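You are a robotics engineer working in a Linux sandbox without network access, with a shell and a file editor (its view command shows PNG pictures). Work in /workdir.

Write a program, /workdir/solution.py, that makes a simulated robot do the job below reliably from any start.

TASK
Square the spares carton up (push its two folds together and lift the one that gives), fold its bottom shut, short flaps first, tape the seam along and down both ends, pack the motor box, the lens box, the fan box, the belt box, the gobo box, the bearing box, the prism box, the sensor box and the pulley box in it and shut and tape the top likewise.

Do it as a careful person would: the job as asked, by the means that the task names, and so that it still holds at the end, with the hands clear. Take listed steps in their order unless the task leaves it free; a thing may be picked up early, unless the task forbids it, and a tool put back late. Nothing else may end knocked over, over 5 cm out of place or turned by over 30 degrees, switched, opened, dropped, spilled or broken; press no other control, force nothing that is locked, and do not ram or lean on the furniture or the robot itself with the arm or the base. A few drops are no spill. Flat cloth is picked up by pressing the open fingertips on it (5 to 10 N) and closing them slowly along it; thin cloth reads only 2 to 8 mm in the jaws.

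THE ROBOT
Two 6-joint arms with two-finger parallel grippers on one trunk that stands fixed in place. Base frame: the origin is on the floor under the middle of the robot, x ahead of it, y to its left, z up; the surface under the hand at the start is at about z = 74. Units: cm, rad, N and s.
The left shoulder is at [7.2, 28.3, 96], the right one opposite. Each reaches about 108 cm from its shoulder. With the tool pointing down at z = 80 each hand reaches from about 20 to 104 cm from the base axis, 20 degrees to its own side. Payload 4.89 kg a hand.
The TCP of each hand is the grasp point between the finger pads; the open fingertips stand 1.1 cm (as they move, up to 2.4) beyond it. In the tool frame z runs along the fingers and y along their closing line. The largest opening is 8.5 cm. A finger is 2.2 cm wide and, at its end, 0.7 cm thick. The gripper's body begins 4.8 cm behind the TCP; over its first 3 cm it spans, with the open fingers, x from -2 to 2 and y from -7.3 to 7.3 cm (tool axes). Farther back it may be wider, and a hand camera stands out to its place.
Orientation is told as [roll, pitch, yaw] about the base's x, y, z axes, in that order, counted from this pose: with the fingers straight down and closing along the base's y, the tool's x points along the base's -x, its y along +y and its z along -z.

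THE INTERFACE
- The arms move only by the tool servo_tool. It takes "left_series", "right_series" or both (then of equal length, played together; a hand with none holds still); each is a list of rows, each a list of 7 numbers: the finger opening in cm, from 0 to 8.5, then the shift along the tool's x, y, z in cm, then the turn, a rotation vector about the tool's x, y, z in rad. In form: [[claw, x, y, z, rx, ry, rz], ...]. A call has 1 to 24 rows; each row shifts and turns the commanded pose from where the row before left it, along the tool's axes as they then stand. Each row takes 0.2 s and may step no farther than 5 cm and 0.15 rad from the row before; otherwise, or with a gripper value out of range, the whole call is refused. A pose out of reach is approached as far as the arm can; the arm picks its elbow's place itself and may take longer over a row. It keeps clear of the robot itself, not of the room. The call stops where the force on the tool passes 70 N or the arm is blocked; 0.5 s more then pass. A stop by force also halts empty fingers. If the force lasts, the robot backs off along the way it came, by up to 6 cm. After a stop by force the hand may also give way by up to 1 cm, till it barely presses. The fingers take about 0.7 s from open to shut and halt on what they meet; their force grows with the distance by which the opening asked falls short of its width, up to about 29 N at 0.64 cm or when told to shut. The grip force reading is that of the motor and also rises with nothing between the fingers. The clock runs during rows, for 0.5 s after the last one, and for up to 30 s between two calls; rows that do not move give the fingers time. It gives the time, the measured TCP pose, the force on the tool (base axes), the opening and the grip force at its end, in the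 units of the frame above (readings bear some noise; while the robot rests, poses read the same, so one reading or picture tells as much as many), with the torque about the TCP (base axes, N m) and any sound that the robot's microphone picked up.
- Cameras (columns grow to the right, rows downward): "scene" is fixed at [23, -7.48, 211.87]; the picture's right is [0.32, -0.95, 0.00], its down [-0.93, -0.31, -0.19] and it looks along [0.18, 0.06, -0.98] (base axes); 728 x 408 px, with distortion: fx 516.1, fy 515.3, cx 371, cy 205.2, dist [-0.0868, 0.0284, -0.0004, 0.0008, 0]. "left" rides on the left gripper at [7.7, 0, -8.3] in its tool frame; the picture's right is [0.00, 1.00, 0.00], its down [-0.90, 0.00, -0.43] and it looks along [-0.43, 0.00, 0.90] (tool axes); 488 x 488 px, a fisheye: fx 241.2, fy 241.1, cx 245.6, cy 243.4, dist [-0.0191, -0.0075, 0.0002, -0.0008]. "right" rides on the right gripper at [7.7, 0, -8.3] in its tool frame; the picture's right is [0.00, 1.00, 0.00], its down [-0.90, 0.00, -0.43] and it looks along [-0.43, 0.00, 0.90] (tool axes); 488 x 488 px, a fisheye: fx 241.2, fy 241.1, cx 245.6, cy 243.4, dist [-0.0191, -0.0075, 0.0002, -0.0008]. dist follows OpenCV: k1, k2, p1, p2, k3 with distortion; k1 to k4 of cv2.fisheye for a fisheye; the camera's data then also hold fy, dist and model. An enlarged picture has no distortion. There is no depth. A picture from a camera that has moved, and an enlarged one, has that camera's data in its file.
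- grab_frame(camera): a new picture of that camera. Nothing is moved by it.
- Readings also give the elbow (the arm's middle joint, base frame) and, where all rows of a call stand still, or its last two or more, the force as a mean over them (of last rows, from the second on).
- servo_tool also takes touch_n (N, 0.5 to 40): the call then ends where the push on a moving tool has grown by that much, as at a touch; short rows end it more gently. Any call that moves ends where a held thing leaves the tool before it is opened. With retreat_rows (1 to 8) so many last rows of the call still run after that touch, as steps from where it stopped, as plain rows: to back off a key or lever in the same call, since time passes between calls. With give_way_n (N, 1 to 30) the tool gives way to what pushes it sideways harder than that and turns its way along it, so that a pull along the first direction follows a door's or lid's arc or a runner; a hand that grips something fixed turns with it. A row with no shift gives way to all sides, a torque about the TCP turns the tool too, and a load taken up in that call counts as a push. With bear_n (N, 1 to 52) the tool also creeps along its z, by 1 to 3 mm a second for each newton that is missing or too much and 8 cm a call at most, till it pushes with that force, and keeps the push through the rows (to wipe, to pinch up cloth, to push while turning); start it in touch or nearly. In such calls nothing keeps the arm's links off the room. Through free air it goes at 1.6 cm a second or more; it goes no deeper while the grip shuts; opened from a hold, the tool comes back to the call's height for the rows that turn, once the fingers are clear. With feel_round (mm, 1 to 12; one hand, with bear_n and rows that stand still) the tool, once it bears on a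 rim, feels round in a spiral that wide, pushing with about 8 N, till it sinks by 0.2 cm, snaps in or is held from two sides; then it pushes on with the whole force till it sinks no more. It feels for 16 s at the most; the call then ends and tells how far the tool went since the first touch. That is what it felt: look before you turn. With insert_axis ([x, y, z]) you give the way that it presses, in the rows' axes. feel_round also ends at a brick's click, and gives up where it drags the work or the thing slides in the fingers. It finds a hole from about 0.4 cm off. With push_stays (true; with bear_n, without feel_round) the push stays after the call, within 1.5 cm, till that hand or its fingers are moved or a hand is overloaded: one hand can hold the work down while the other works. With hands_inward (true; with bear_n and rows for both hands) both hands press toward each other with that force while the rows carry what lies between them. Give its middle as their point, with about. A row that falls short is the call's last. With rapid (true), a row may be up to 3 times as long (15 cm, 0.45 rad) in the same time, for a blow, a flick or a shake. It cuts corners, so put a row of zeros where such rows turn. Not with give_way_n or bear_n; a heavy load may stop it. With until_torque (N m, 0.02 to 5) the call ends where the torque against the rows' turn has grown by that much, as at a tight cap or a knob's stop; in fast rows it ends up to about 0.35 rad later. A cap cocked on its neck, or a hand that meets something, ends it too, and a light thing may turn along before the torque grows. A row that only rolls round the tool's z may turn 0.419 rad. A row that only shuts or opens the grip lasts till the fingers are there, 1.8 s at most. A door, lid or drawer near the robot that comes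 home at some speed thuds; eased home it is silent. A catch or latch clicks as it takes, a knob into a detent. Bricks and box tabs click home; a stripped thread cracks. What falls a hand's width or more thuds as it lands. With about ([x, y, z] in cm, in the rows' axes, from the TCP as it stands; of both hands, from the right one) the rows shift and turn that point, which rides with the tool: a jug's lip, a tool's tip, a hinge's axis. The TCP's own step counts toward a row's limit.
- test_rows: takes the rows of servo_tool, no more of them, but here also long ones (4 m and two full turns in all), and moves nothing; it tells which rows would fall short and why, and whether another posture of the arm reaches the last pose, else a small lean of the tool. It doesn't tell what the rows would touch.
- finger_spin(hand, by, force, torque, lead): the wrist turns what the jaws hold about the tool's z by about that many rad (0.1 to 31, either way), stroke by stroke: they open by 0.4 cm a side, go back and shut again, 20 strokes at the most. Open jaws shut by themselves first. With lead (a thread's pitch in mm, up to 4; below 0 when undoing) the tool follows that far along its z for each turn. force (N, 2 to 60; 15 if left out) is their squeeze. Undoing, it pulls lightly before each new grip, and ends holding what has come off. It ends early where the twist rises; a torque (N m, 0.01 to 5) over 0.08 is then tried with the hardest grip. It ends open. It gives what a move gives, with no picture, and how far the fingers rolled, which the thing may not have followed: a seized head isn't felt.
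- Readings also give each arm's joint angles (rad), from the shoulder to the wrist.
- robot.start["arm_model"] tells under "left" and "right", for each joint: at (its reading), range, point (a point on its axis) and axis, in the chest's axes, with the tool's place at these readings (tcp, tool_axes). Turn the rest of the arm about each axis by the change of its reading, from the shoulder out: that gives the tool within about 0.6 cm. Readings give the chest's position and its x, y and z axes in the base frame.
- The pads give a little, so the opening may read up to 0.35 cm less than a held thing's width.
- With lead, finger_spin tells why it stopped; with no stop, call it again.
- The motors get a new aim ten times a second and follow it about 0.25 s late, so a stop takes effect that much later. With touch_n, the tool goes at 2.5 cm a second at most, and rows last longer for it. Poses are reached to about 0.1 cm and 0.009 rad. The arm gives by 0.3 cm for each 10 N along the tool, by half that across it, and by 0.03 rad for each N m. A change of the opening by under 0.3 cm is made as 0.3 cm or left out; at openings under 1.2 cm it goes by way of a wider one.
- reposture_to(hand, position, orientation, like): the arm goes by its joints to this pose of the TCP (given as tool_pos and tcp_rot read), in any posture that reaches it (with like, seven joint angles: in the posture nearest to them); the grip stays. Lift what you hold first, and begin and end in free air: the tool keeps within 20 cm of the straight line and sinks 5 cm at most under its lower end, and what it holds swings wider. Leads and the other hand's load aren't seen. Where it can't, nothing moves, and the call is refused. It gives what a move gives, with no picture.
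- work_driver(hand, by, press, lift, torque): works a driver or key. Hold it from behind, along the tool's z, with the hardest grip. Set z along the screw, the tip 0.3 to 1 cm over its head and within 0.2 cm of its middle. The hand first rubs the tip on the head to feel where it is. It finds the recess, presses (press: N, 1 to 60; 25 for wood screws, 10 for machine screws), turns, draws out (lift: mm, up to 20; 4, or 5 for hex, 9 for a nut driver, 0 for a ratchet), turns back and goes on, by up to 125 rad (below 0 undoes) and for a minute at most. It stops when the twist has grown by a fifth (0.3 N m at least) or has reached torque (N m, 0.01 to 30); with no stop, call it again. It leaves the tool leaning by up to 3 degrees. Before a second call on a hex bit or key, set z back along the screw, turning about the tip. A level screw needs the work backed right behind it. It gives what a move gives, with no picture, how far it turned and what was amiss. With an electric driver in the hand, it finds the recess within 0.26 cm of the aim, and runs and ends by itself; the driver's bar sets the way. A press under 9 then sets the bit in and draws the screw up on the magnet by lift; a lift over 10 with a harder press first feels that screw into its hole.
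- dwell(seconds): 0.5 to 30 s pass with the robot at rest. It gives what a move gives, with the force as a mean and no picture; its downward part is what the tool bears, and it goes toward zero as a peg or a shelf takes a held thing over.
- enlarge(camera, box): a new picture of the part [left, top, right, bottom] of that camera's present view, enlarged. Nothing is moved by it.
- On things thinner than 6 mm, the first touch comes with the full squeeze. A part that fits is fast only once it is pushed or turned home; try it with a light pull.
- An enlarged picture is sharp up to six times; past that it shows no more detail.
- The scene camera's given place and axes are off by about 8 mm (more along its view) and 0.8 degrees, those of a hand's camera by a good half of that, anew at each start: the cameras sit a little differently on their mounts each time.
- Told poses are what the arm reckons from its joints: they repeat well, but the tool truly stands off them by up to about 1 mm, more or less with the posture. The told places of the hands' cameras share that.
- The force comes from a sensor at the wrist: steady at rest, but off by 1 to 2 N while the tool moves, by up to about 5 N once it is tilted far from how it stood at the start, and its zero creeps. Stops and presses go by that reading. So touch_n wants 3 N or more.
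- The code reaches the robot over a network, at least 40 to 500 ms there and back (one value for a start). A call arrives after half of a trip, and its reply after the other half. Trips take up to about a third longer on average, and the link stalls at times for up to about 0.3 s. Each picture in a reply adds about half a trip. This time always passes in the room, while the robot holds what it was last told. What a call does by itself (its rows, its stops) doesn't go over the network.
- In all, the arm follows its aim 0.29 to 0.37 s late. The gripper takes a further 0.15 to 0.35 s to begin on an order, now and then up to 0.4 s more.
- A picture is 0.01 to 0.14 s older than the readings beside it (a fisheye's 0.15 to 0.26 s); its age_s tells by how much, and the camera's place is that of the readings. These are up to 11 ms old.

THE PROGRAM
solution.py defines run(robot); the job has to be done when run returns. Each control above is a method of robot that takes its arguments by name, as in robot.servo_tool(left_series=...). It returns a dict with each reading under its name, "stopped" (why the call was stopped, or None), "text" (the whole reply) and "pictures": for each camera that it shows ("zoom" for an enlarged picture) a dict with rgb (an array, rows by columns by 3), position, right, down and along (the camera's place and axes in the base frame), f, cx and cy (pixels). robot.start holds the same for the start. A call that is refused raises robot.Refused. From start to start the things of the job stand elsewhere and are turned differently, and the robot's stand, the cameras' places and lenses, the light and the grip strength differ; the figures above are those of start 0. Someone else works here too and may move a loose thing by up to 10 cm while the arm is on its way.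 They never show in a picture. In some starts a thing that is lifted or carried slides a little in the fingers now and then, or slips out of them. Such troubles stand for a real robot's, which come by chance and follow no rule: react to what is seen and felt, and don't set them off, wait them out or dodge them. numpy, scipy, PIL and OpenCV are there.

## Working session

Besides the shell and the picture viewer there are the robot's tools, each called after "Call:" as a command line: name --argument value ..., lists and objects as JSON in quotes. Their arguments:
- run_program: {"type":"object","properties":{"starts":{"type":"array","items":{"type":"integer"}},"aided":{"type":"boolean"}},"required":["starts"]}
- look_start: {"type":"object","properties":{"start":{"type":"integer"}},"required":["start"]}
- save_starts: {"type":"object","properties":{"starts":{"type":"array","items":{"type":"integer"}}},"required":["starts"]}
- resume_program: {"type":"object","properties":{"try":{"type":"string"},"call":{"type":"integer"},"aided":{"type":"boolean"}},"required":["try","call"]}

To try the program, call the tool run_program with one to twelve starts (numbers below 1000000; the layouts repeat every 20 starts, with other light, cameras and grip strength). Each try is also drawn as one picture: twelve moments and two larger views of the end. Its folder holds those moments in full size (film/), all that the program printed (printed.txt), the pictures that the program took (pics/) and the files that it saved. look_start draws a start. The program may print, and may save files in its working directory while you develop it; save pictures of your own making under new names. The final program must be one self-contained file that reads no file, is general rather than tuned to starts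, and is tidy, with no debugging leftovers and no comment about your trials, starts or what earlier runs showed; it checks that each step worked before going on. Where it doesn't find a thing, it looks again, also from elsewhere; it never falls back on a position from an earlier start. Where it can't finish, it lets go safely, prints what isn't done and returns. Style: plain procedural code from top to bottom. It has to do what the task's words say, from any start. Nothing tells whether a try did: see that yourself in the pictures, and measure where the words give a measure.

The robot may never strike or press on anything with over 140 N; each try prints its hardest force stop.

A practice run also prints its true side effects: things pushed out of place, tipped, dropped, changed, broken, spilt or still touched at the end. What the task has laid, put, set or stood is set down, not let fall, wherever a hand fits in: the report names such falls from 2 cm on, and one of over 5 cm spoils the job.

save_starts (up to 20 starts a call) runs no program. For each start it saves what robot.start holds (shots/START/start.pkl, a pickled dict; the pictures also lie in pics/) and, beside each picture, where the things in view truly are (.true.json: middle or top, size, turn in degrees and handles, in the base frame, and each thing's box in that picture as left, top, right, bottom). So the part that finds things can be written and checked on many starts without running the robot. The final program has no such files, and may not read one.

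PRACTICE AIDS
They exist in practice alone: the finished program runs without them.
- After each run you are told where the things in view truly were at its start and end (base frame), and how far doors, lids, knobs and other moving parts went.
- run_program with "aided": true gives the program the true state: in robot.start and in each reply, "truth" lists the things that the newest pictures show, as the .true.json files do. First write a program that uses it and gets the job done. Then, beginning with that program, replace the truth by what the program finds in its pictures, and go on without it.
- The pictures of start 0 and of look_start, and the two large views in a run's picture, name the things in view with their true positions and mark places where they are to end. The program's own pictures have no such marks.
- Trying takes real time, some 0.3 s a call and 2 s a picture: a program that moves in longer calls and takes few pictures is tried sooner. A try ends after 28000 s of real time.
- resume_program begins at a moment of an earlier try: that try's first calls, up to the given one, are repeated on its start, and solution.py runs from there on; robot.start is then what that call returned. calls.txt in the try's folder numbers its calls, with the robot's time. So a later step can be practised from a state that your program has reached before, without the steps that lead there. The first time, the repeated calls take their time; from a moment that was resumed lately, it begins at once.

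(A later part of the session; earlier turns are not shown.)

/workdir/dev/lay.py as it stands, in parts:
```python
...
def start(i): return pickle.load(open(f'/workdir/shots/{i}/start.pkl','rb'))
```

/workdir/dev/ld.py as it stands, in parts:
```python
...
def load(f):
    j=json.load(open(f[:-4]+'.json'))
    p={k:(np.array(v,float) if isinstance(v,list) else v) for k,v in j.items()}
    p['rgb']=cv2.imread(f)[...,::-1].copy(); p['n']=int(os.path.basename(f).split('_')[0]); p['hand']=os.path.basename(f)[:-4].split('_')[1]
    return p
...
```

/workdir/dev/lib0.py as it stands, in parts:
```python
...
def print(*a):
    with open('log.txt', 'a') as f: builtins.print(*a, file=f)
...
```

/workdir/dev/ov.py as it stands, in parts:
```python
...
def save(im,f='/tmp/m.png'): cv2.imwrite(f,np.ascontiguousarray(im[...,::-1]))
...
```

```bash
cd /workdir/dev; cat > ls_pics.py <<'E'
import sys,glob,json,os
d='/workdir/runs/'+sys.argv[1]
for f in sorted(glob.glob(d+'/pics/*.json'),key=lambda f:int(os.path.basename(f).split('_')[0])):
    j=json.load(open(f)); print(os.path.basename(f)[:-5],[round(v) for v in j['position']],[round(v,2) for v in j['along']])
E
python3 ls_pics.py 121_start704 | tail -75
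```

```text
215_right [54, -50, 110] [0.33, 0.56, -0.76]
218_right [58, -42, 111] [0.42, -0.08, -0.9]
224_right [50, -42, 85] [0.42, -0.08, -0.9]
233_right [54, -49, 110] [0.33, 0.55, -0.76]
236_right [58, -42, 111] [0.42, -0.08, -0.9]
241_right [57, -30, 85] [0.33, -0.28, -0.9]
246_right [51, -63, 112] [0.27, 0.87, -0.41]
250_right [58, -41, 111] [0.68, 0.6, -0.41]
256_right [62, -46, 107] [0.6, 0.71, -0.36]
276_right [47, -24, 120] [0.82, 0.39, -0.41]
313_right [21, 13, 96] [0.99, 0.16, -0.04]
341_right [26, 5, 108] [0.92, 0.26, -0.3]
345_right [58, -41, 111] [0.68, 0.6, -0.42]
349_right [51, -63, 112] [0.27, 0.87, -0.4]
360_right [54, -50, 110] [0.33, 0.56, -0.76]
363_right [59, -42, 111] [0.41, -0.08, -0.91]
367_left [47, 4, 117] [0.14, -0.81, -0.57]
368_right [47, -35, 117] [0.14, 0.81, -0.56]
371_left [39, 13, 101] [0.26, -0.95, -0.16]
372_right [59, -44, 101] [-0.09, 0.98, -0.16]
387_left [46, 5, 117] [0.15, -0.81, -0.56]
388_right [47, -35, 117] [0.14, 0.81, -0.57]
402_left [46, 5, 116] [0.14, -0.81, -0.57]
403_right [46, -35, 117] [0.14, 0.81, -0.57]
417_left [46, 5, 117] [0.14, -0.81, -0.57]
418_right [47, -35, 117] [0.15, 0.81, -0.57]
432_left [46, 5, 117] [0.14, -0.82, -0.56]
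433_right [46, -35, 117] [0.15, 0.81, -0.56]
436_right [43, -53, 122] [0.16, 0.93, -0.34]
439_left [61, 28, 107] [0.24, -0.36, -0.9]
447_left [61, 28, 107] [0.25, -0.35, -0.9]
457_right [43, -53, 122] [0.16, 0.93, -0.34]
467_left [60, 19, 106] [0.25, -0.35, -0.9]
470_left [52, 19, 105] [0.65, -0.0, -0.76]
475_left [60, 14, 121] [0.27, -0.0, -0.96]
478_left [49, 29, 113] [0.13, -0.72, -0.68]
481_left [36, 14, 113] [0.74, -0.0, -0.67]
484_left [49, -1, 113] [0.13, 0.73, -0.67]
487_left [55, 26, 106] [0.25, -0.36, -0.9]
496_right [43, -53, 122] [0.16, 0.93, -0.34]
507_left [78, 20, 105] [0.25, -0.35, -0.9]
516_right [43, -53, 122] [0.16, 0.93, -0.34]
527_left [68, 32, 105] [0.25, -0.36, -0.9]
536_right [43, -53, 122] [0.16, 0.93, -0.34]
547_left [52, 23, 105] [0.25, -0.35, -0.9]
556_right [43, -53, 122] [0.16, 0.93, -0.34]
566_left [54, 36, 106] [0.25, -0.36, -0.9]
576_right [43, -53, 122] [0.16, 0.93, -0.34]
586_left [50, 15, 106] [0.25, -0.35, -0.9]
595_right [43, -53, 122] [0.16, 0.93, -0.34]
606_left [68, 22, 105] [0.25, -0.35, -0.9]
615_right [43, -53, 122] [0.16, 0.93, -0.34]
625_left [44, 20, 106] [0.25, -0.35, -0.9]
634_right [43, -53, 122] [0.16, 0.93, -0.34]
645_left [46, 5, 117] [0.14, -0.81, -0.57]
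646_right [47, -35, 117] [0.15, 0.81, -0.57]
667_right [63, -34, 112] [-0.5, 0.71, -0.49]
670_right [42, -37, 112] [0.3, 0.82, -0.49]
674_right [54, -50, 110] [0.33, 0.56, -0.76]
677_right [58, -42, 111] [0.42, -0.08, -0.9]
682_right [50, -43, 85] [0.43, -0.05, -0.9]
686_right [51, -63, 112] [0.27, 0.87, -0.41]
691_right [57, -41, 111] [0.68, 0.6, -0.41]
694_right [62, -46, 99] [0.6, 0.72, -0.36]
714_right [46, -24, 113] [0.82, 0.39, -0.41]
751_right [20, 13, 89] [0.99, 0.16, -0.04]
777_right [26, 6, 100] [0.92, 0.26, -0.3]
782_right [58, -40, 111] [0.68, 0.6, -0.42]
786_right [51, -63, 112] [0.27, 0.87, -0.4]
796_right [54, -49, 110] [0.32, 0.56, -0.76]
799_right [58, -42, 111] [0.42, -0.08, -0.9]
803_left [47, 5, 114] [0.14, -0.81, -0.57]
804_right [47, -35, 114] [0.14, 0.81, -0.57]
807_left [39, 13, 94] [0.25, -0.95, -0.17]
808_right [59, -44, 94] [-0.09, 0.98, -0.17]
```

```bash
cd /workdir/dev; cat > packed.py <<'E'
# montage of the views into the packed carton, and a digest of the looks of each try
import sys,glob,json,os,numpy as np
from PIL import Image, ImageDraw
rows=[]
for d in sorted(glob.glob('/workdir/runs/%s_start*'%sys.argv[1])):
    fs=sorted(glob.glob(d+'/pics/*.json'),key=lambda f:int(os.path.basename(f).split('_')[0]))
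    J=[(os.path.basename(f)[:-5],json.load(open(f))) for f in fs]
    watch=[i for i,(n,j) in enumerate(J) if n.endswith('right') and j['position'][2]>120 and abs(j['along'][1]-0.93)<0.02]
    last=watch[-1]
    pair=[n for n,j in J[last+1:] if abs(abs(j['along'][1])-0.81)<0.02 and abs(j['along'][2]+0.57)<0.02][:2]
    grips=[n[:3] for n,j in J if n.endswith('right') and j['position'][2]<87]
    lefts=[n[:3] for n,j in J[watch[0]:last] if n.endswith('left')]
    searches=[n[:3] for n,j in J[20:] if n.endswith('left') and j['position'][2]>119.5 and j['along'][2]<-0.94]
    print(d[-3:],'watches',len(watch),'left looks in packing',len(lefts),'gun grips',grips,'searches',searches,'pair',pair)
    rows.append((d[-3:],[d+'/pics/'+n+'.png' for n in pair]))
w=266; W=Image.new('RGB',(w*6,w*((len(rows)+2)//3)))
for k,(n,fs) in enumerate(rows):
    for i,f in enumerate(fs):
        im=Image.open(f).convert('RGB').crop((150,30,340,220)).resize((w,w),Image.LANCZOS).point(lambda v:int(255*(v/255)**0.7)); ImageDraw.Draw(im).text((3,3),n,fill=(255,255,0)); W.paste(im,(((k%3)*2+i)*w,(k//3)*w))
W.save('/tmp/m.png')
E
python3 packed.py 121; cp /tmp/m.png /tmp/packed121.png
```

```text
700 watches 11 left looks in packing 16 gun grips ['239', '687'] searches ['558'] pair ['651_left', '652_right']
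701 watches 10 left looks in packing 9 gun grips ['282', '688'] searches [] pair ['653_left', '654_right']
702 watches 10 left looks in packing 9 gun grips ['251', '660'] searches [] pair ['626_left', '627_right']
703 watches 10 left looks in packing 9 gun grips ['269', '680'] searches [] pair ['645_left', '646_right']
704 watches 10 left looks in packing 16 gun grips ['224', '241', '682'] searches ['475'] pair ['645_left', '646_right']
705 watches 10 left looks in packing 16 gun grips ['299', '737'] searches ['530'] pair ['701_left', '702_right']
706 watches 10 left looks in packing 10 gun grips ['307', '719'] searches ['175'] pair ['683_left', '684_right']
707 watches 10 left looks in packing 11 gun grips ['221', '649'] searches [] pair ['615_left', '616_right']
708 watches 10 left looks in packing 10 gun grips ['235', '651'] searches [] pair ['616_left', '617_right']
709 watches 10 left looks in packing 9 gun grips ['293', '700'] searches ['066'] pair ['664_left', '665_right']
710 watches 12 left looks in packing 18 gun grips ['270', '745'] searches ['135', '661'] pair ['709_left', '710_right']
711 watches 10 left looks in packing 9 gun grips ['262', '673'] searches [] pair ['637_left', '638_right']
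```

View /tmp/packed121.png

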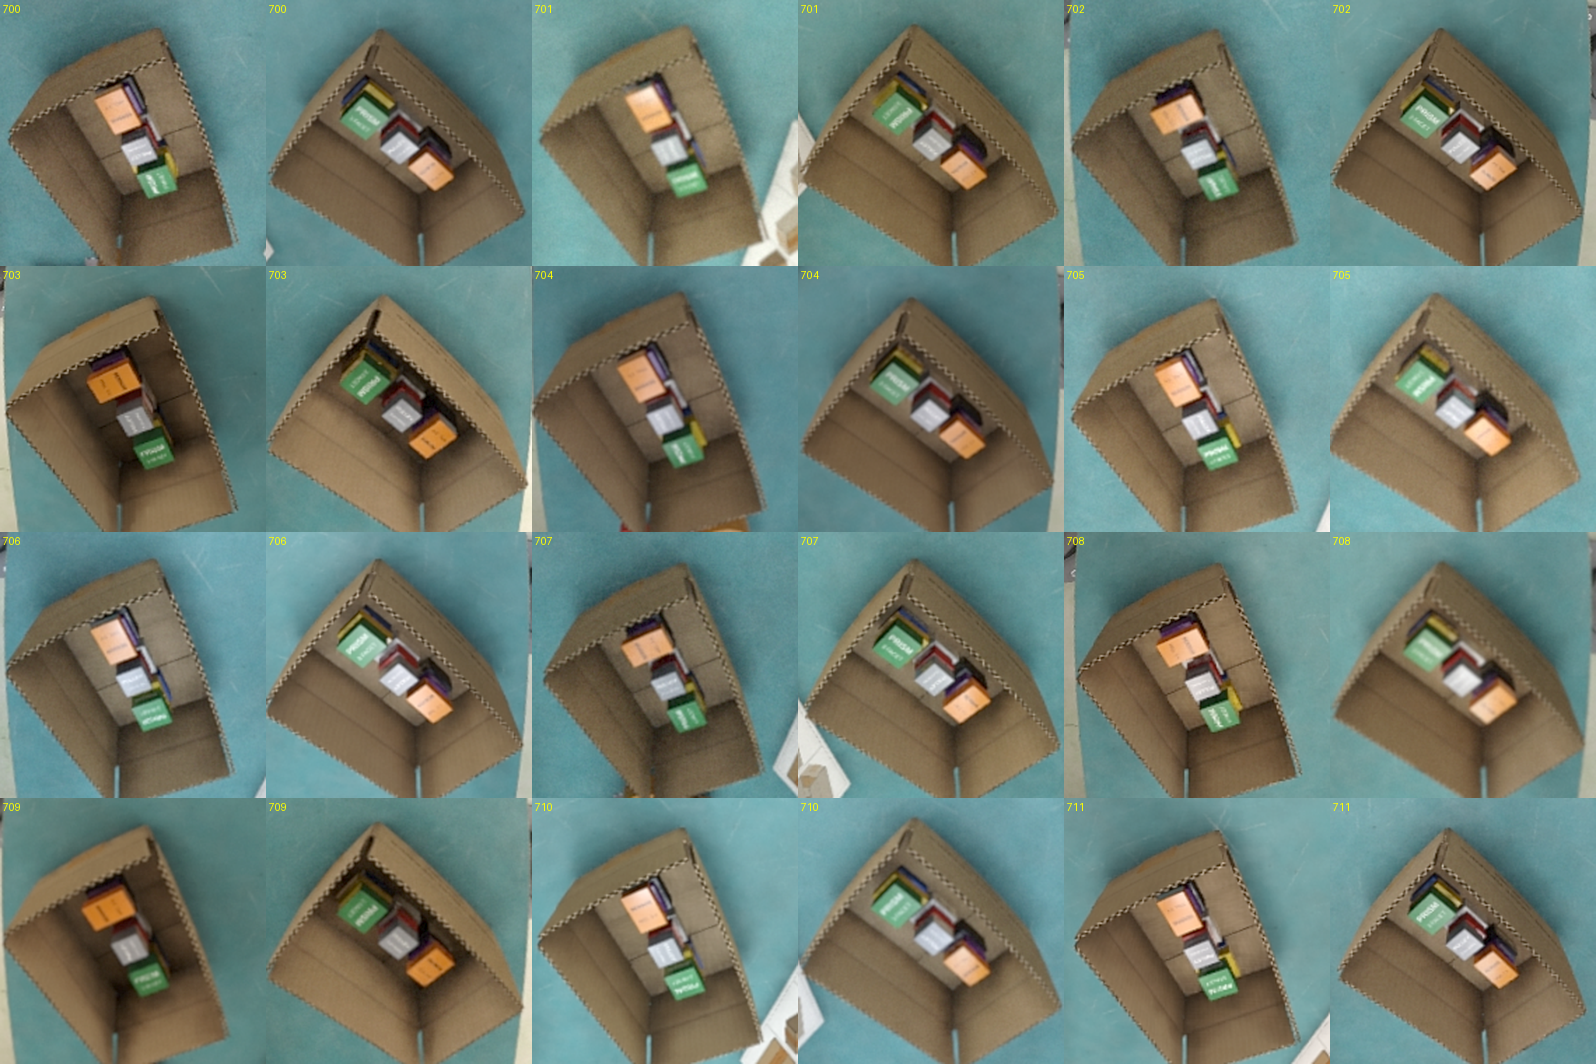

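```bash
cd /workdir/dev; cat > mp.py <<'E'
import sys
from PIL import Image, ImageDraw
import glob
items=[a.split(':') for a in sys.argv[3:]]
c=int(sys.argv[1]); w=int(sys.argv[2]); fs=[]
for run,ns in items:
    for n in ns.split(','):
        g=sorted(glob.glob('/workdir/runs/%s/pics/%03d_*.png'%(run,int(n))))
        fs+= [(run[-3:]+' '+g[0].split('/')[-1][:-4],g[0])] if g else []
W=Image.new('RGB',(w*c,w*((len(fs)+c-1)//c)))
for k,(n,f) in enumerate(fs):
    im=Image.open(f).convert('RGB').resize((w,w),Image.LANCZOS); ImageDraw.Draw(im).text((3,3),n,fill=(255,255,0)); W.paste(im,((k%c)*w,(k//c)*w))
W.save('/tmp/m.png')
E
python3 mp.py 4 390 121_start704:215,218,224,233,236,241,246,250,439,447,467,475; sed -n 195,225p ../runs/121_start704/calls.txt; for s in 700 705 710; do echo == $s; python3 ls_pics.py 121_start$s | awk -F_ '$1>430 && $1<715' | tr '\n' ';' | sed 's/ \[[-0-9.]*, [-0-9.]*, [-0-9.]*\];/; /g'; echo; done
```

```text
195 387.2 s dwell
196 387.6 s grab_frame
197 390.9 s servo_tool
198 393.8 s servo_tool
199 395.5 s servo_tool
200 396.8 s dwell
201 397.1 s grab_frame
202 402.9 s servo_tool
203 405.0 s servo_tool
204 406.3 s dwell
205 406.6 s grab_frame
206 407.9 s servo_tool
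207 410.4 s reposture_to
208 411.6 s dwell
209 411.9 s grab_frame
210 413.2 s servo_tool
211 414.3 s servo_tool
212 415.4 s servo_tool
213 417.5 s servo_tool
214 418.8 s dwell
215 419.1 s grab_frame
216 420.5 s servo_tool
217 421.8 s dwell
218 423.1 s servo_tool
219 424.2 s servo_tool
220 425.3 s servo_tool
221 426.4 s servo_tool
222 427.5 s servo_tool
223 428.6 s servo_tool
224 429.9 s servo_tool
225 431.4 s servo_tool
== 700
431_right [46, -35, 117]; 434_right [43, -53, 122]; 437_left [62, 15, 107]; 447_right [43, -53, 122]; 457_left [52, 31, 106]; 467_right [43, -53, 122]; 477_left [36, 28, 105]; 487_right [43, -53, 122]; 497_left [69, 20, 105]; 506_right [43, -53, 122]; 517_left [53, 15, 105]; 526_right [43, -53, 122]; 537_left [69, 32, 106]; 547_right [43, -53, 122]; 551_left [69, 32, 106]; 554_left [61, 32, 105]; 558_left [60, 14, 121]; 562_left [49, 29, 113]; 565_left [36, 14, 113]; 568_left [49, -2, 113]; 571_left [60, 8, 106]; 580_right [43, -53, 122]; 591_left [39, 20, 106]; 600_right [43, -53, 122]; 610_left [62, 26, 105]; 620_right [43, -53, 122]; 630_left [49, 22, 106]; 639_right [43, -53, 122]; 651_left [47, 5, 117]; 652_right [47, -35, 117]; 671_right [63, -34, 112]; 674_right [42, -36, 112]; 678_right [44, -56, 110]; 682_right [46, -47, 111]; 687_right [38, -50, 85]; 692_right [51, -63, 112]; 696_right [57, -40, 111]; 699_right [62, -46, 100]; 
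== 705
442_left [46, 5, 117]; 443_right [46, -35, 117]; 457_left [47, 5, 116]; 458_right [46, -35, 116]; 473_left [47, 5, 117]; 474_right [46, -35, 117]; 487_left [46, 5, 117]; 488_right [46, -35, 117]; 491_right [43, -53, 122]; 494_left [59, 15, 107]; 503_right [43, -53, 122]; 514_left [55, 22, 106]; 523_left [55, 23, 106]; 526_left [47, 23, 105]; 530_left [60, 14, 121]; 533_left [49, 30, 113]; 536_left [36, 14, 113]; 540_left [49, -1, 113]; 543_left [55, 14, 106]; 552_right [43, -53, 122]; 563_left [62, 27, 105]; 572_right [43, -53, 122]; 582_left [44, 23, 105]; 592_right [43, -53, 122]; 602_left [69, 22, 105]; 611_right [43, -53, 122]; 622_left [67, 15, 106]; 631_right [43, -53, 122]; 641_left [41, 15, 106]; 651_right [43, -53, 122]; 661_left [35, 20, 105]; 670_right [43, -53, 122]; 681_left [49, 18, 106]; 690_right [43, -53, 122]; 701_left [47, 5, 117]; 702_right [47, -35, 117]; 
== 710
431_right [47, -35, 117]; 446_left [47, 5, 117]; 447_right [47, -35, 117]; 460_left [46, 5, 117]; 461_right [47, -35, 117]; 464_right [43, -53, 122]; 467_left [56, 27, 107]; 478_right [43, -53, 122]; 482_left [56, 27, 107]; 491_right [43, -53, 122]; 502_left [66, 15, 106]; 511_right [43, -53, 122]; 522_left [49, 32, 105]; 531_right [43, -53, 122]; 541_left [40, 26, 105]; 551_right [43, -53, 122]; 561_left [69, 23, 105]; 571_right [43, -53, 122]; 581_left [38, 19, 106]; 590_right [43, -53, 122]; 601_left [49, 16, 106]; 610_right [43, -53, 122]; 620_left [48, 24, 105]; 630_right [43, -53, 122]; 639_left [62, 21, 105]; 649_right [43, -53, 122]; 653_left [62, 21, 106]; 656_left [54, 21, 105]; 661_left [60, 14, 121]; 664_left [49, 29, 113]; 667_left [36, 14, 113]; 670_left [49, -2, 113]; 673_left [57, 8, 106]; 688_left [58, 9, 106]; 698_right [43, -53, 122]; 709_left [47, 5, 117]; 710_right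 [47, -35, 117]; 
```

View /tmp/m.png

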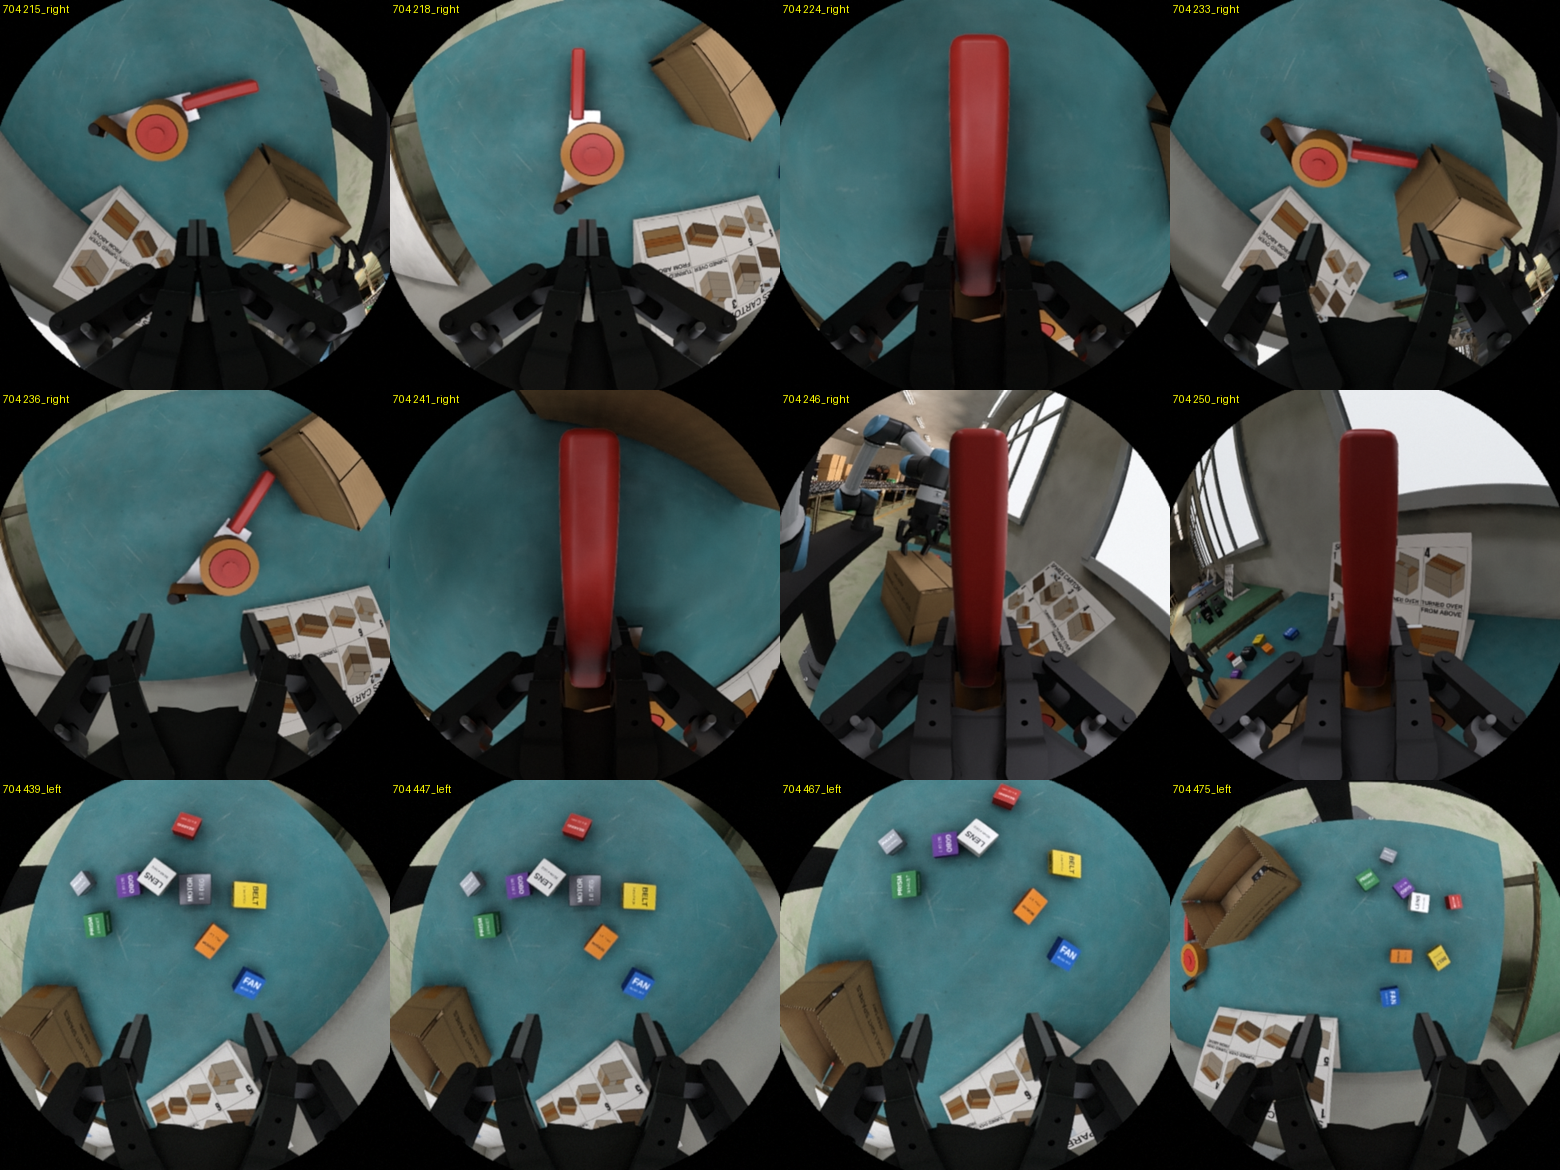

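```bash
cd /workdir/dev; sed -n 178,196p ../runs/121_start704/calls.txt; awk 'NR>1{d=$2-p; if ($4=="servo_tool" && d>0) print $1,d} {p=$2}' ../runs/121_start704/calls.txt | sort -k2 -rn | head -3; cp ../solution.py final121.py; cmp final121.py ../runs/121_start704/solution.py && echo same
cat > ../solution.py <<'E'
def run(robot):
    print(robot.start['text'][:1500])
E
```

```text
178 352.1 s servo_tool
179 353.4 s dwell
180 353.7 s grab_frame
181 356.4 s servo_tool
182 359.3 s servo_tool
183 361.2 s servo_tool
184 362.5 s dwell
185 362.8 s grab_frame
186 367.5 s servo_tool
187 370.9 s servo_tool
188 373.8 s servo_tool
189 375.7 s servo_tool
190 376.8 s servo_tool
191 381.5 s servo_tool
192 382.8 s dwell
193 383.1 s grab_frame
194 385.9 s servo_tool
195 387.2 s dwell
196 387.6 s grab_frame
30 7
559 5.9
407 5.9
same
```

Call:
resume_program --try "121_start704" --call 186 --aided true

```text
start 704: the program ran to its end; ended at 368 s after 0 calls; force stops 1, the hardest at 70 N; side effects: sp carton back bottom is still touched; sp carton front bottom is still touched; picture: runs/122_start704/film.png
truly, at the start (base frame, cm): spares carton middle [47.3, -12.9, 74.2], turned -54.0 degrees; motor box middle [64.8, 5.4, 75.8], turned 167.0 degrees; spares carton inside top [44.0, -15.4, 81.8], turned -54.0 degrees; lens box middle [59.9, 19.5, 75.6], turned 146.0 degrees; fan box middle [78.7, 20.0, 75.2], turned 9.0 degrees; belt box middle [69.6, -3.3, 75.1], turned -30.0 degrees; gobo box middle [55.3, 6.9, 75.0], turned -56.0 degrees; bearing box middle [54.5, 35.9, 75.4], turned -169.0 degrees; prism box middle [37.5, 11.8, 75.5], turned 49.0 degrees; sensor box middle [68.3, 22.5, 75.0], turned 178.0 degrees; pulley box middle [44.0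, 19.6, 75.3], turned 67.0 degrees; spares carton back wall middle [56.2, -25.0, 75.1], turned to 178.0 degrees (shut 90.0, open 0.0); spares carton back top flap middle [63.2, -19.8, 75.1], turned to 0.0 degrees (shut 90.0, open 0.0); red tape gun middle [62.2, -42.7, 76.9], turned -12.0 degrees; spares carton back bottom flap middle [49.3, -30.1, 75.1], turned to 0.0 degrees (shut 90.0, open 0.0); spares carton front top flap middle [54.3, -7.8, 74.2], turned to 0.0 degrees (shut 90.0, open 0.0)
truly, at the end (base frame, cm): spares carton middle [44.4, -19.5, 86.4], turned -55.0 degrees; motor box middle [61.4, 27.9, 75.8], turned 125.0 degrees; spares carton inside top [50.7, -15.1, 90.6], turned -55.0 degrees; lens box middle [55.6, 26.5, 75.6], turned 174.0 degrees; fan box middle [78.7, 20.0, 75.2], turned 9.0 degrees; belt box middle [68.7, 32.2, 75.1], turned -55.0 degrees; gobo box middle [52.0, 23.1, 75.0], turned -52.0 degrees; bearing box middle [54.5, 35.9, 75.4], turned -169.0 degrees; prism box middle [50.3, 14.7, 75.5], turned 125.0 degrees; sensor box middle [68.3, 22.5, 75.0], turned 178.0 degrees; pulley box middle [44.0, 19.6, 75.3], turned 67.0 degrees; spares carton left bottom flap middle [46.5, -9.2, 90.8], turned to 89.6 degrees (shut 90.0, open 0.0); spares carton left wall middle [44.4, -6.1, 86.4], turned to 88.6 degrees (shut 90.0, open 0.0); spares carton front bottom flap middle [47.6, -17.3, 91.3], turned to 88.0 degrees (shut 90.0, open 0.0); spares carton back bottom flap middle [54.1, -13.1, 91.3], turned to 88.3 degrees (shut 90.0, open 0.0); spares carton back wall middle [57.2, -10.9, 86.4], turned to 91.4 degrees (shut 90.0, open 0.0)
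truly, parts that move: spares carton back wall turns from 90 (shut) to 0 (open) degrees: 178 at the start, 70.3 to 178 on the way, 91.4 at the end; spares carton back top flap turns from 90 (shut) to 0 (open) degrees: 0 at the start, 0 to 0 on the way, 0 at the end; spares carton back bottom flap turns from 90 (shut) to 0 (open) degrees: 0 at the start, 0 to 90.3 on the way, 88.3 at the end; spares carton front top flap turns from 90 (shut) to 0 (open) degrees: 0 at the start, 0 to 0 on the way, 0 at the end; spares carton left top flap turns from 90 (shut) to 0 (open) degrees: 0 at the start, 0 to 0 on the way, 0 at the end; spares carton left wall turns from 90 (shut) to 0 (open) degrees: 2 at the start, 2 to 109.7 on the way, 88.6 at the end; spares carton left bottom flap turns from 90 (shut) to 0 (open) degrees: 0 at the start, 0 to 91.9 on the way, 89.6 at the end; spares carton front bottom flap turns from 90 (shut) to 0 (open) degrees: 0 at the start, 0 to 90.4 on the way, 88 at the end
time: 367.5
left_tool_pos: [45.9, -9.58, 92.85]
left_tcp_rot: [-0.002, -0.009, -0.965]
left_wrist_force: [-2.9, 0.7, 7.8]
left_ft_torque: [0.07, -0.01, 0.0]
left_finger_gap: 7.16
left_grasp_force: 2.2
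left_joint angles: [0.703, 0.449, 0.0, 1.578, 2.035, 1.567, -0.262]
left_elbow: [19.6, 29.51, 134.3]
right_tool_pos: [62.61, -46.82, 89.84]
right_tcp_rot: [1.081, 0.662, -0.16]
right_wrist_force: [-1.0, 0.2, 0.8]
right_ft_torque: [-0.08, -0.06, -0.09]
right_finger_gap: 0.0
right_grasp_force: 35.3
right_joint angles: [-0.627, 0.682, 0.0, 1.468, 1.094, 0.853, -0.49]
right_elbow: [28.11, -57.2, 128.99]
right joints allow a turn about the tool's z of: [3.491, -2.443]
chest position: [-0.01, -0.01, 95.99]
chest axes: [[1.0, 0.0, 0.0002], [0.0, 1.0, 0.0], [-0.0002, 0.0, 1.0]]
stops so far: 1, the hardest at 70 N
stopped in row 17 (right hand): the held thing left the tool; the commanded pose is now the measured one
```

```bash
cd /workdir/dev; awk 'NR>=30 && NR<=176 {d=$2-p; printf "%s:%s%.1f ", $1, substr($4,1,1), d} {p=$2}' ../runs/121_start704/calls.txt; echo; python3 ls_pics.py 121_start704 | awk -F_ '$1>30 && $1<215' | tr '\n' ';' | sed 's/ \[[-0-9.]*, [-0-9.]*, [-0-9.]*\];/; /g'
cat > ../solution.py <<'E'
def run(robot):
    print([l for l in robot.start['text'].split('\n') if 'stop' in l or '_force' in l or 'tool_pos' in l])
E
```

```text
30:s7.0 31:s3.3 32:s3.8 33:s1.9 34:s2.3 35:s3.1 36:s2.3 37:d1.3 38:g0.3 39:s3.8 40:s2.7 41:s1.9 42:s1.7 43:s2.9 44:s2.5 45:s1.5 46:s1.5 47:s1.5 48:s1.9 49:s1.9 50:d1.3 51:g0.3 52:s2.3 53:s2.7 54:s1.7 55:s1.7 56:s2.1 57:s2.5 58:s2.3 59:s1.5 60:s1.5 61:s1.9 62:s2.5 63:d1.3 64:g0.3 65:s3.1 66:s2.7 67:s2.3 68:s1.7 69:s2.5 70:s2.1 71:s1.4 72:s1.5 73:s1.7 74:s2.9 75:d1.3 76:g0.3 77:s2.7 78:s2.7 79:s2.3 80:s1.7 81:s3.3 82:s2.5 83:s2.5 84:s1.5 85:s1.5 86:s1.9 87:s1.3 88:s3.5 89:d1.3 90:g0.3 91:g0.4 92:t0.5 93:s2.4 94:s1.3 95:s3.3 96:s1.7 97:s1.1 98:s5.7 99:s2.1 100:s2.5 101:s1.9 102:d1.3 103:g0.3 104:g0.4 105:s3.7 106:s2.3 107:s3.8 108:s1.5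 109:s1.5 110:s1.9 111:s3.1 112:s5.7 113:s4.7 114:s1.8 115:s5.7 116:s3.7 117:s1.3 118:s1.7 119:s2.9 120:d1.3 121:g0.3 122:g0.4 123:s2.9 124:s2.9 125:s4.1 126:s1.0 127:s5.7 128:s2.5 129:s3.0 130:s2.7 131:s1.6 132:s2.1 133:s1.1 134:s1.7 135:d1.3 136:g0.3 137:g0.5 138:s2.3 139:s2.5 140:s2.5 141:s4.1 142:s2.7 143:s1.9 144:s1.7 145:s1.3 146:s1.1 147:s2.2 148:d1.3 149:g0.3 150:g0.5 151:s2.8 152:s1.7 153:s5.5 154:s1.5 155:s3.3 156:s4.7 157:s1.3 158:s1.1 159:s4.5 160:s4.9 161:s1.3 162:s1.3 163:s1.1 164:s1.7 165:s1.1 166:s1.5 167:s1.1 168:s2.6 169:d1.3 170:g0.2 171:s2.6 172:d1.3 173:g0.3 174:s1.3 175:s2.4 176:d1.3 
031_right [50, -56, 108]; 034_left [55, 31, 107]; 035_right [55, -25, 107]; 048_left [38, 12, 106]; 065_left [55, 7, 105]; 082_left [64, 5, 106]; 097_left [69, -3, 105]; 114_left [48, 1, 108]; 116_right [48, -39, 109]; 130_left [46, 5, 109]; 131_right [47, -34, 109]; 152_left [46, 5, 116]; 153_right [47, -35, 116]; 169_left [46, 5, 121]; 170_right [46, -35, 121]; 184_left [46, 5, 121]; 185_right [47, -35, 121]; 207_right [63, -34, 116]; 210_right [42, -37, 116]; 
```

Call:
resume_program --try "121_start704" --call 119 --aided true

```text
start 704: the program ran to its end; ended at 235 s after 0 calls; force stops 1, the hardest at 70 N; side effects: none; picture: runs/123_start704/film.png
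truly, at the start (base frame, cm): spares carton middle [47.3, -12.9, 74.2], turned -54.0 degrees; motor box middle [64.8, 5.4, 75.8], turned 167.0 degrees; spares carton inside top [44.0, -15.4, 81.8], turned -54.0 degrees; lens box middle [59.9, 19.5, 75.6], turned 146.0 degrees; fan box middle [78.7, 20.0, 75.2], turned 9.0 degrees; belt box middle [69.6, -3.3, 75.1], turned -30.0 degrees; gobo box middle [55.3, 6.9, 75.0], turned -56.0 degrees; bearing box middle [54.5, 35.9, 75.4], turned -169.0 degrees; prism box middle [37.5, 11.8, 75.5], turned 49.0 degrees; sensor box middle [68.3, 22.5, 75.0], turned 178.0 degrees; pulley box middle [44.0, 19.6, 75.3], turned 67.0 degrees; spares carton back wall middle [56.2, -25.0, 75.1], turned to 178.0 degrees (shut 90.0, open 0.0); spares carton back top flap middle [63.2, -19.8, 75.1], turned to 0.0 degrees (shut 90.0, open 0.0); red tape gun middle [62.2, -42.7, 76.9], turned -12.0 degrees; spares carton back bottom flap middle [49.3, -30.1, 75.1], turned to 0.0 degrees (shut 90.0, open 0.0); spares carton front top flap middle [54.3, -7.8, 74.2], turned to 0.0 degrees (shut 90.0, open 0.0)
truly, at the end (base frame, cm): spares carton middle [48.3, -5.3, 74.2], turned -81.0 degrees; motor box middle [61.4, 27.9, 75.8], turned 125.0 degrees; lens box middle [55.6, 26.5, 75.6], turned 174.0 degrees; fan box middle [78.7, 20.0, 75.2], turned 9.0 degrees; belt box middle [68.7, 32.2, 75.1], turned -55.0 degrees; gobo box middle [52.0, 23.1, 75.0], turned -52.0 degrees; bearing box middle [54.5, 35.9, 75.4], turned -169.0 degrees; prism box middle [50.3, 14.7, 75.5], turned 125.0 degrees; sensor box middle [68.3, 22.5, 75.0], turned 178.0 degrees; pulley box middle [44.0, 19.6, 75.3], turned 67.0 degrees; spares carton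 back wall middle [49.1, -10.5, 88.6], turned to 110.8 degrees (shut 90.0, open 0.0); spares carton back top flap middle [57.7, -9.2, 88.6], turned to 0.0 degrees (shut 90.0, open 0.0); spares carton back bottom flap middle [40.6, -11.8, 88.6], turned to 0.0 degrees (shut 90.0, open 0.0); spares carton right wall middle [50.4, -18.9, 81.3], turned to 69.2 degrees (shut 90.0, open 0.0); spares carton right bottom flap middle [42.3, -20.2, 81.3], turned to 0.0 degrees (shut 90.0, open 0.0); spares carton left wall middle [47.0, 3.2, 81.5], turned to 69.2 degrees (shut 90.0, open 0.0)
truly, parts that move: spares carton back wall turns from 90 (shut) to 0 (open) degrees: 178 at the start, 70.3 to 178 on the way, 110.8 at the end; spares carton back top flap turns from 90 (shut) to 0 (open) degrees: 0 at the start, 0 to 0 on the way, 0 at the end; spares carton back bottom flap turns from 90 (shut) to 0 (open) degrees: 0 at the start, 0 to 0 on the way, 0 at the end; spares carton front top flap turns from 90 (shut) to 0 (open) degrees: 0 at the start, 0 to 0 on the way, 0 at the end; spares carton left top flap turns from 90 (shut) to 0 (open) degrees: 0 at the start, 0 to 0 on the way, 0 at the end; spares carton left wall turns from 90 (shut) to 0 (open) degrees: 2 at the start, 2 to 109.7 on the way, 69.2 at the end; spares carton left bottom flap turns from 90 (shut) to 0 (open) degrees: 0 at the start, 0 to 0 on the way, 0 at the end; spares carton front bottom flap turns from 90 (shut) to 0 (open) degrees: 0 at the start, 0 to 0 on the way, 0 at the end
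['left_tool_pos: [48.38, -5.44, 112.64]', 'left_wrist_force: [-0.4, 0.9, -1.0]', 'left_grasp_force: 32.0', 'right_tool_pos: [48.38, -23.81, 112.73]', 'right_wrist_force: [-0.2, 0.1, 0.0]', 'right_grasp_force: 0.0', 'stops so far: 1, the hardest at 70 N']
```

Call:
resume_program --try "121_start704" --call 91 --aided true

```text
start 704: the program ran to its end; ended at 166 s after 0 calls; force stops 1, the hardest at 70 N; side effects: none; picture: runs/124_start704/film.png
truly, at the start (base frame, cm): spares carton middle [47.3, -12.9, 74.2], turned -54.0 degrees; motor box middle [64.8, 5.4, 75.8], turned 167.0 degrees; spares carton inside top [44.0, -15.4, 81.8], turned -54.0 degrees; lens box middle [59.9, 19.5, 75.6], turned 146.0 degrees; fan box middle [78.7, 20.0, 75.2], turned 9.0 degrees; belt box middle [69.6, -3.3, 75.1], turned -30.0 degrees; gobo box middle [55.3, 6.9, 75.0], turned -56.0 degrees; bearing box middle [54.5, 35.9, 75.4], turned -169.0 degrees; prism box middle [37.5, 11.8, 75.5], turned 49.0 degrees; sensor box middle [68.3, 22.5, 75.0], turned 178.0 degrees; pulley box middle [44.0, 19.6, 75.3], turned 67.0 degrees; spares carton back wall middle [56.2, -25.0, 75.1], turned to 178.0 degrees (shut 90.0, open 0.0); spares carton back top flap middle [63.2, -19.8, 75.1], turned to 0.0 degrees (shut 90.0, open 0.0); red tape gun middle [62.2, -42.7, 76.9], turned -12.0 degrees; spares carton back bottom flap middle [49.3, -30.1, 75.1], turned to 0.0 degrees (shut 90.0, open 0.0); spares carton front top flap middle [54.3, -7.8, 74.2], turned to 0.0 degrees (shut 90.0, open 0.0)
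truly, at the end (base frame, cm): spares carton middle [47.3, -12.9, 74.2], turned -54.0 degrees; motor box middle [61.4, 27.9, 75.8], turned 125.0 degrees; spares carton inside top [44.0, -15.4, 81.8], turned -54.0 degrees; lens box middle [55.6, 26.5, 75.6], turned 174.0 degrees; fan box middle [78.7, 20.0, 75.2], turned 9.0 degrees; belt box middle [68.7, 32.2, 75.1], turned -55.0 degrees; gobo box middle [52.0, 23.1, 75.0], turned -52.0 degrees; bearing box middle [54.5, 35.9, 75.4], turned -169.0 degrees; prism box middle [50.3, 14.7, 75.5], turned 125.0 degrees; sensor box middle [68.3, 22.5, 75.0], turned 178.0 degrees; pulley box middle [44.0, 19.6, 75.3], turned 67.0 degrees; spares carton back bottom flap middle [49.3, -30.1, 75.1], turned to 0.0 degrees (shut 90.0, open 0.0); spares carton left wall middle [45.3, -10.1, 74.8], turned to 2.0 degrees (shut 90.0, open 0.0); spares carton left top flap middle [51.9, -5.2, 74.8], turned to 0.0 degrees (shut 90.0, open 0.0); spares carton back wall middle [56.2, -25.0, 75.1], turned to 178.0 degrees (shut 90.0, open 0.0); spares carton front top flap middle [54.3, -7.8, 74.2], turned to 0.0 degrees (shut 90.0, open 0.0)
truly, parts that move: spares carton back wall turns from 90 (shut) to 0 (open) degrees: 178 at the start, 178 to 178 on the way, 178 at the end; spares carton back top flap turns from 90 (shut) to 0 (open) degrees: 0 at the start, 0 to 0 on the way, 0 at the end; spares carton back bottom flap turns from 90 (shut) to 0 (open) degrees: 0 at the start, 0 to 0 on the way, 0 at the end; spares carton front top flap turns from 90 (shut) to 0 (open) degrees: 0 at the start, 0 to 0 on the way, 0 at the end; spares carton left top flap turns from 90 (shut) to 0 (open) degrees: 0 at the start, 0 to 0 on the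 way, 0 at the end; spares carton left wall turns from 90 (shut) to 0 (open) degrees: 2 at the start, 2 to 2 on the way, 2 at the end; spares carton left bottom flap turns from 90 (shut) to 0 (open) degrees: 0 at the start, 0 to 0 on the way, 0 at the end; spares carton front bottom flap turns from 90 (shut) to 0 (open) degrees: 0 at the start, 0 to 0 on the way, 0 at the end
[]
```

```bash
cd /workdir/dev; python3 mp.py 3 420 121_start704:48,65,82,97,114,130; for r in ../runs/*_start4 ../runs/*_start104 ../runs/*_start124 ../runs/*_start204 ../runs/*_start304 ../runs/*_start504; do echo -n "$r "; done
```

```text
../runs/*_start4 ../runs/064_start104 ../runs/068_start104 ../runs/073_start124 ../runs/097_start204 ../runs/112_start204 ../runs/103_start304 ../runs/114_start504 
```

View /tmp/m.png

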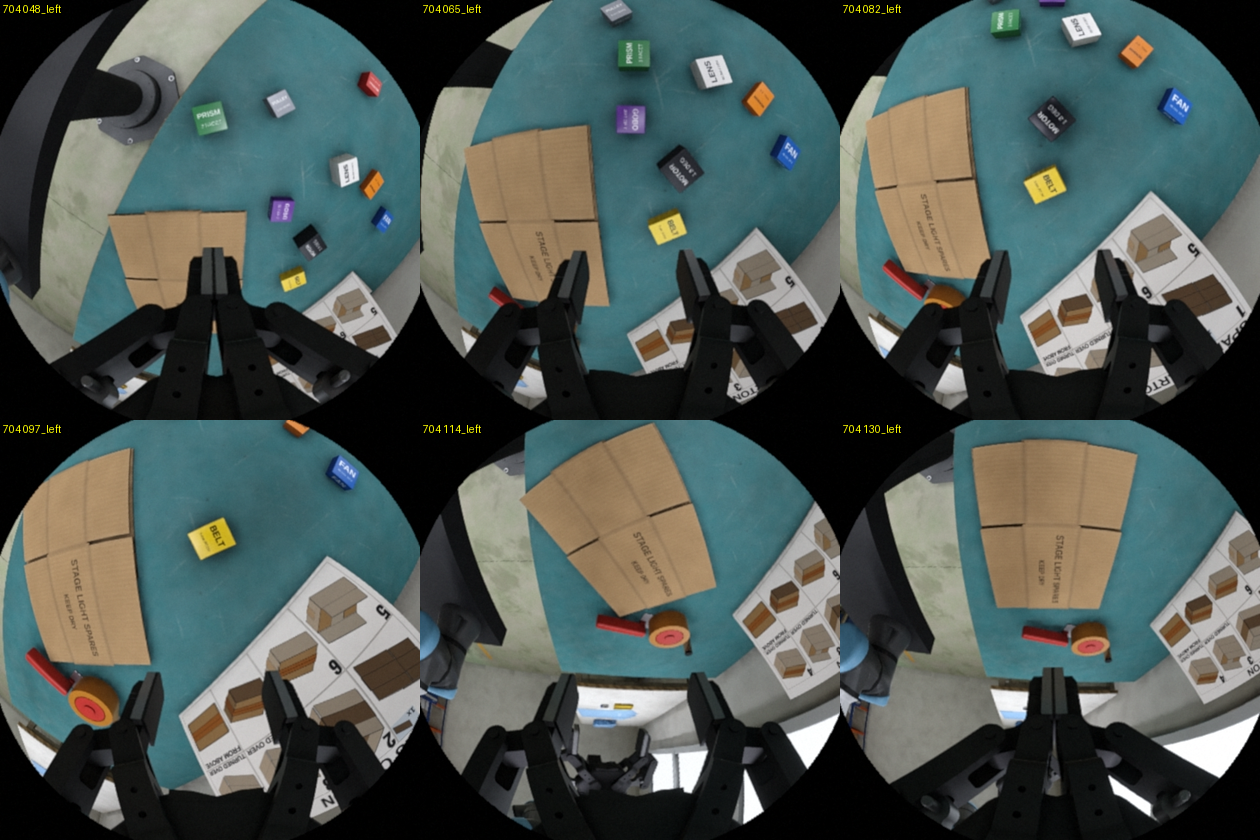

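Call:
resume_program --try "121_start704" --call 70 --aided true

```text
start 704: the program ran to its end; ended at 127 s after 0 calls; force stops 0; side effects: sp motor is still touched; picture: runs/125_start704/film.png
truly, at the start (base frame, cm): spares carton middle [47.3, -12.9, 74.2], turned -54.0 degrees; motor box middle [64.8, 5.4, 75.8], turned 167.0 degrees; spares carton inside top [44.0, -15.4, 81.8], turned -54.0 degrees; lens box middle [59.9, 19.5, 75.6], turned 146.0 degrees; fan box middle [78.7, 20.0, 75.2], turned 9.0 degrees; belt box middle [69.6, -3.3, 75.1], turned -30.0 degrees; gobo box middle [55.3, 6.9, 75.0], turned -56.0 degrees; bearing box middle [54.5, 35.9, 75.4], turned -169.0 degrees; prism box middle [37.5, 11.8, 75.5], turned 49.0 degrees; sensor box middle [68.3, 22.5, 75.0], turned 178.0 degrees; pulley box middle [44.0, 19.6, 75.3], turned 67.0 degrees; spares carton back wall middle [56.2, -25.0, 75.1], turned to 178.0 degrees (shut 90.0, open 0.0); spares carton back top flap middle [63.2, -19.8, 75.1], turned to 0.0 degrees (shut 90.0, open 0.0); red tape gun middle [62.2, -42.7, 76.9], turned -12.0 degrees; spares carton back bottom flap middle [49.3, -30.1, 75.1], turned to 0.0 degrees (shut 90.0, open 0.0); spares carton front top flap middle [54.3, -7.8, 74.2], turned to 0.0 degrees (shut 90.0, open 0.0)
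truly, at the end (base frame, cm): spares carton middle [47.3, -12.9, 74.2], turned -54.0 degrees; motor box middle [61.4, 27.9, 75.8], turned 125.0 degrees; spares carton inside top [44.0, -15.4, 81.8], turned -54.0 degrees; lens box middle [55.9, 26.6, 75.6], turned 176.0 degrees; fan box middle [78.7, 20.0, 75.2], turned 9.0 degrees; belt box middle [69.6, -3.3, 75.1], turned -30.0 degrees; gobo box middle [52.3, 23.3, 75.0], turned -55.0 degrees; bearing box middle [54.5, 35.9, 75.4], turned -169.0 degrees; prism box middle [50.3, 14.7, 75.5], turned 125.0 degrees; sensor box middle [68.3, 22.5, 75.0], turned 178.0 degrees; pulley box middle [44.0, 19.6, 75.3], turned 67.0 degrees; red tape gun middle [62.2, -42.7, 76.9], turned -12.0 degrees; spares carton left top flap middle [51.9, -5.2, 74.8], turned to 0.0 degrees (shut 90.0, open 0.0); spares carton front top flap middle [54.3, -7.8, 74.2], turned to 0.0 degrees (shut 90.0, open 0.0); spares carton back bottom flap middle [49.3, -30.1, 75.1], turned to 0.0 degrees (shut 90.0, open 0.0); spares carton left wall middle [45.3, -10.1, 74.8], turned to 2.0 degrees (shut 90.0, open 0.0)
truly, parts that move: spares carton back wall turns from 90 (shut) to 0 (open) degrees: 178 at the start, 178 to 178 on the way, 178 at the end; spares carton back top flap turns from 90 (shut) to 0 (open) degrees: 0 at the start, 0 to 0 on the way, 0 at the end; spares carton back bottom flap turns from 90 (shut) to 0 (open) degrees: 0 at the start, 0 to 0 on the way, 0 at the end; spares carton front top flap turns from 90 (shut) to 0 (open) degrees: 0 at the start, 0 to 0 on the way, 0 at the end; spares carton left top flap turns from 90 (shut) to 0 (open) degrees: 0 at the start, 0 to 0 on the way, 0 at the end; spares carton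 left wall turns from 90 (shut) to 0 (open) degrees: 2 at the start, 2 to 2 on the way, 2 at the end; spares carton left bottom flap turns from 90 (shut) to 0 (open) degrees: 0 at the start, 0 to 0 on the way, 0 at the end; spares carton front bottom flap turns from 90 (shut) to 0 (open) degrees: 0 at the start, 0 to 0 on the way, 0 at the end
['left_tool_pos: [61.28, 28.04, 78.94]', 'left_wrist_force: [-0.1, 0.0, -1.0]', 'left_grasp_force: 43.3', 'right_tool_pos: [47.98, -53.99, 104.02]', 'right_wrist_force: [0.1, -0.6, -0.3]', 'right_grasp_force: 0.0', "stopped in row 7 (left hand): the force on the tool changed by as much as was asked; the commanded pose now lies on the row's line, as far along as the tool got"]
```

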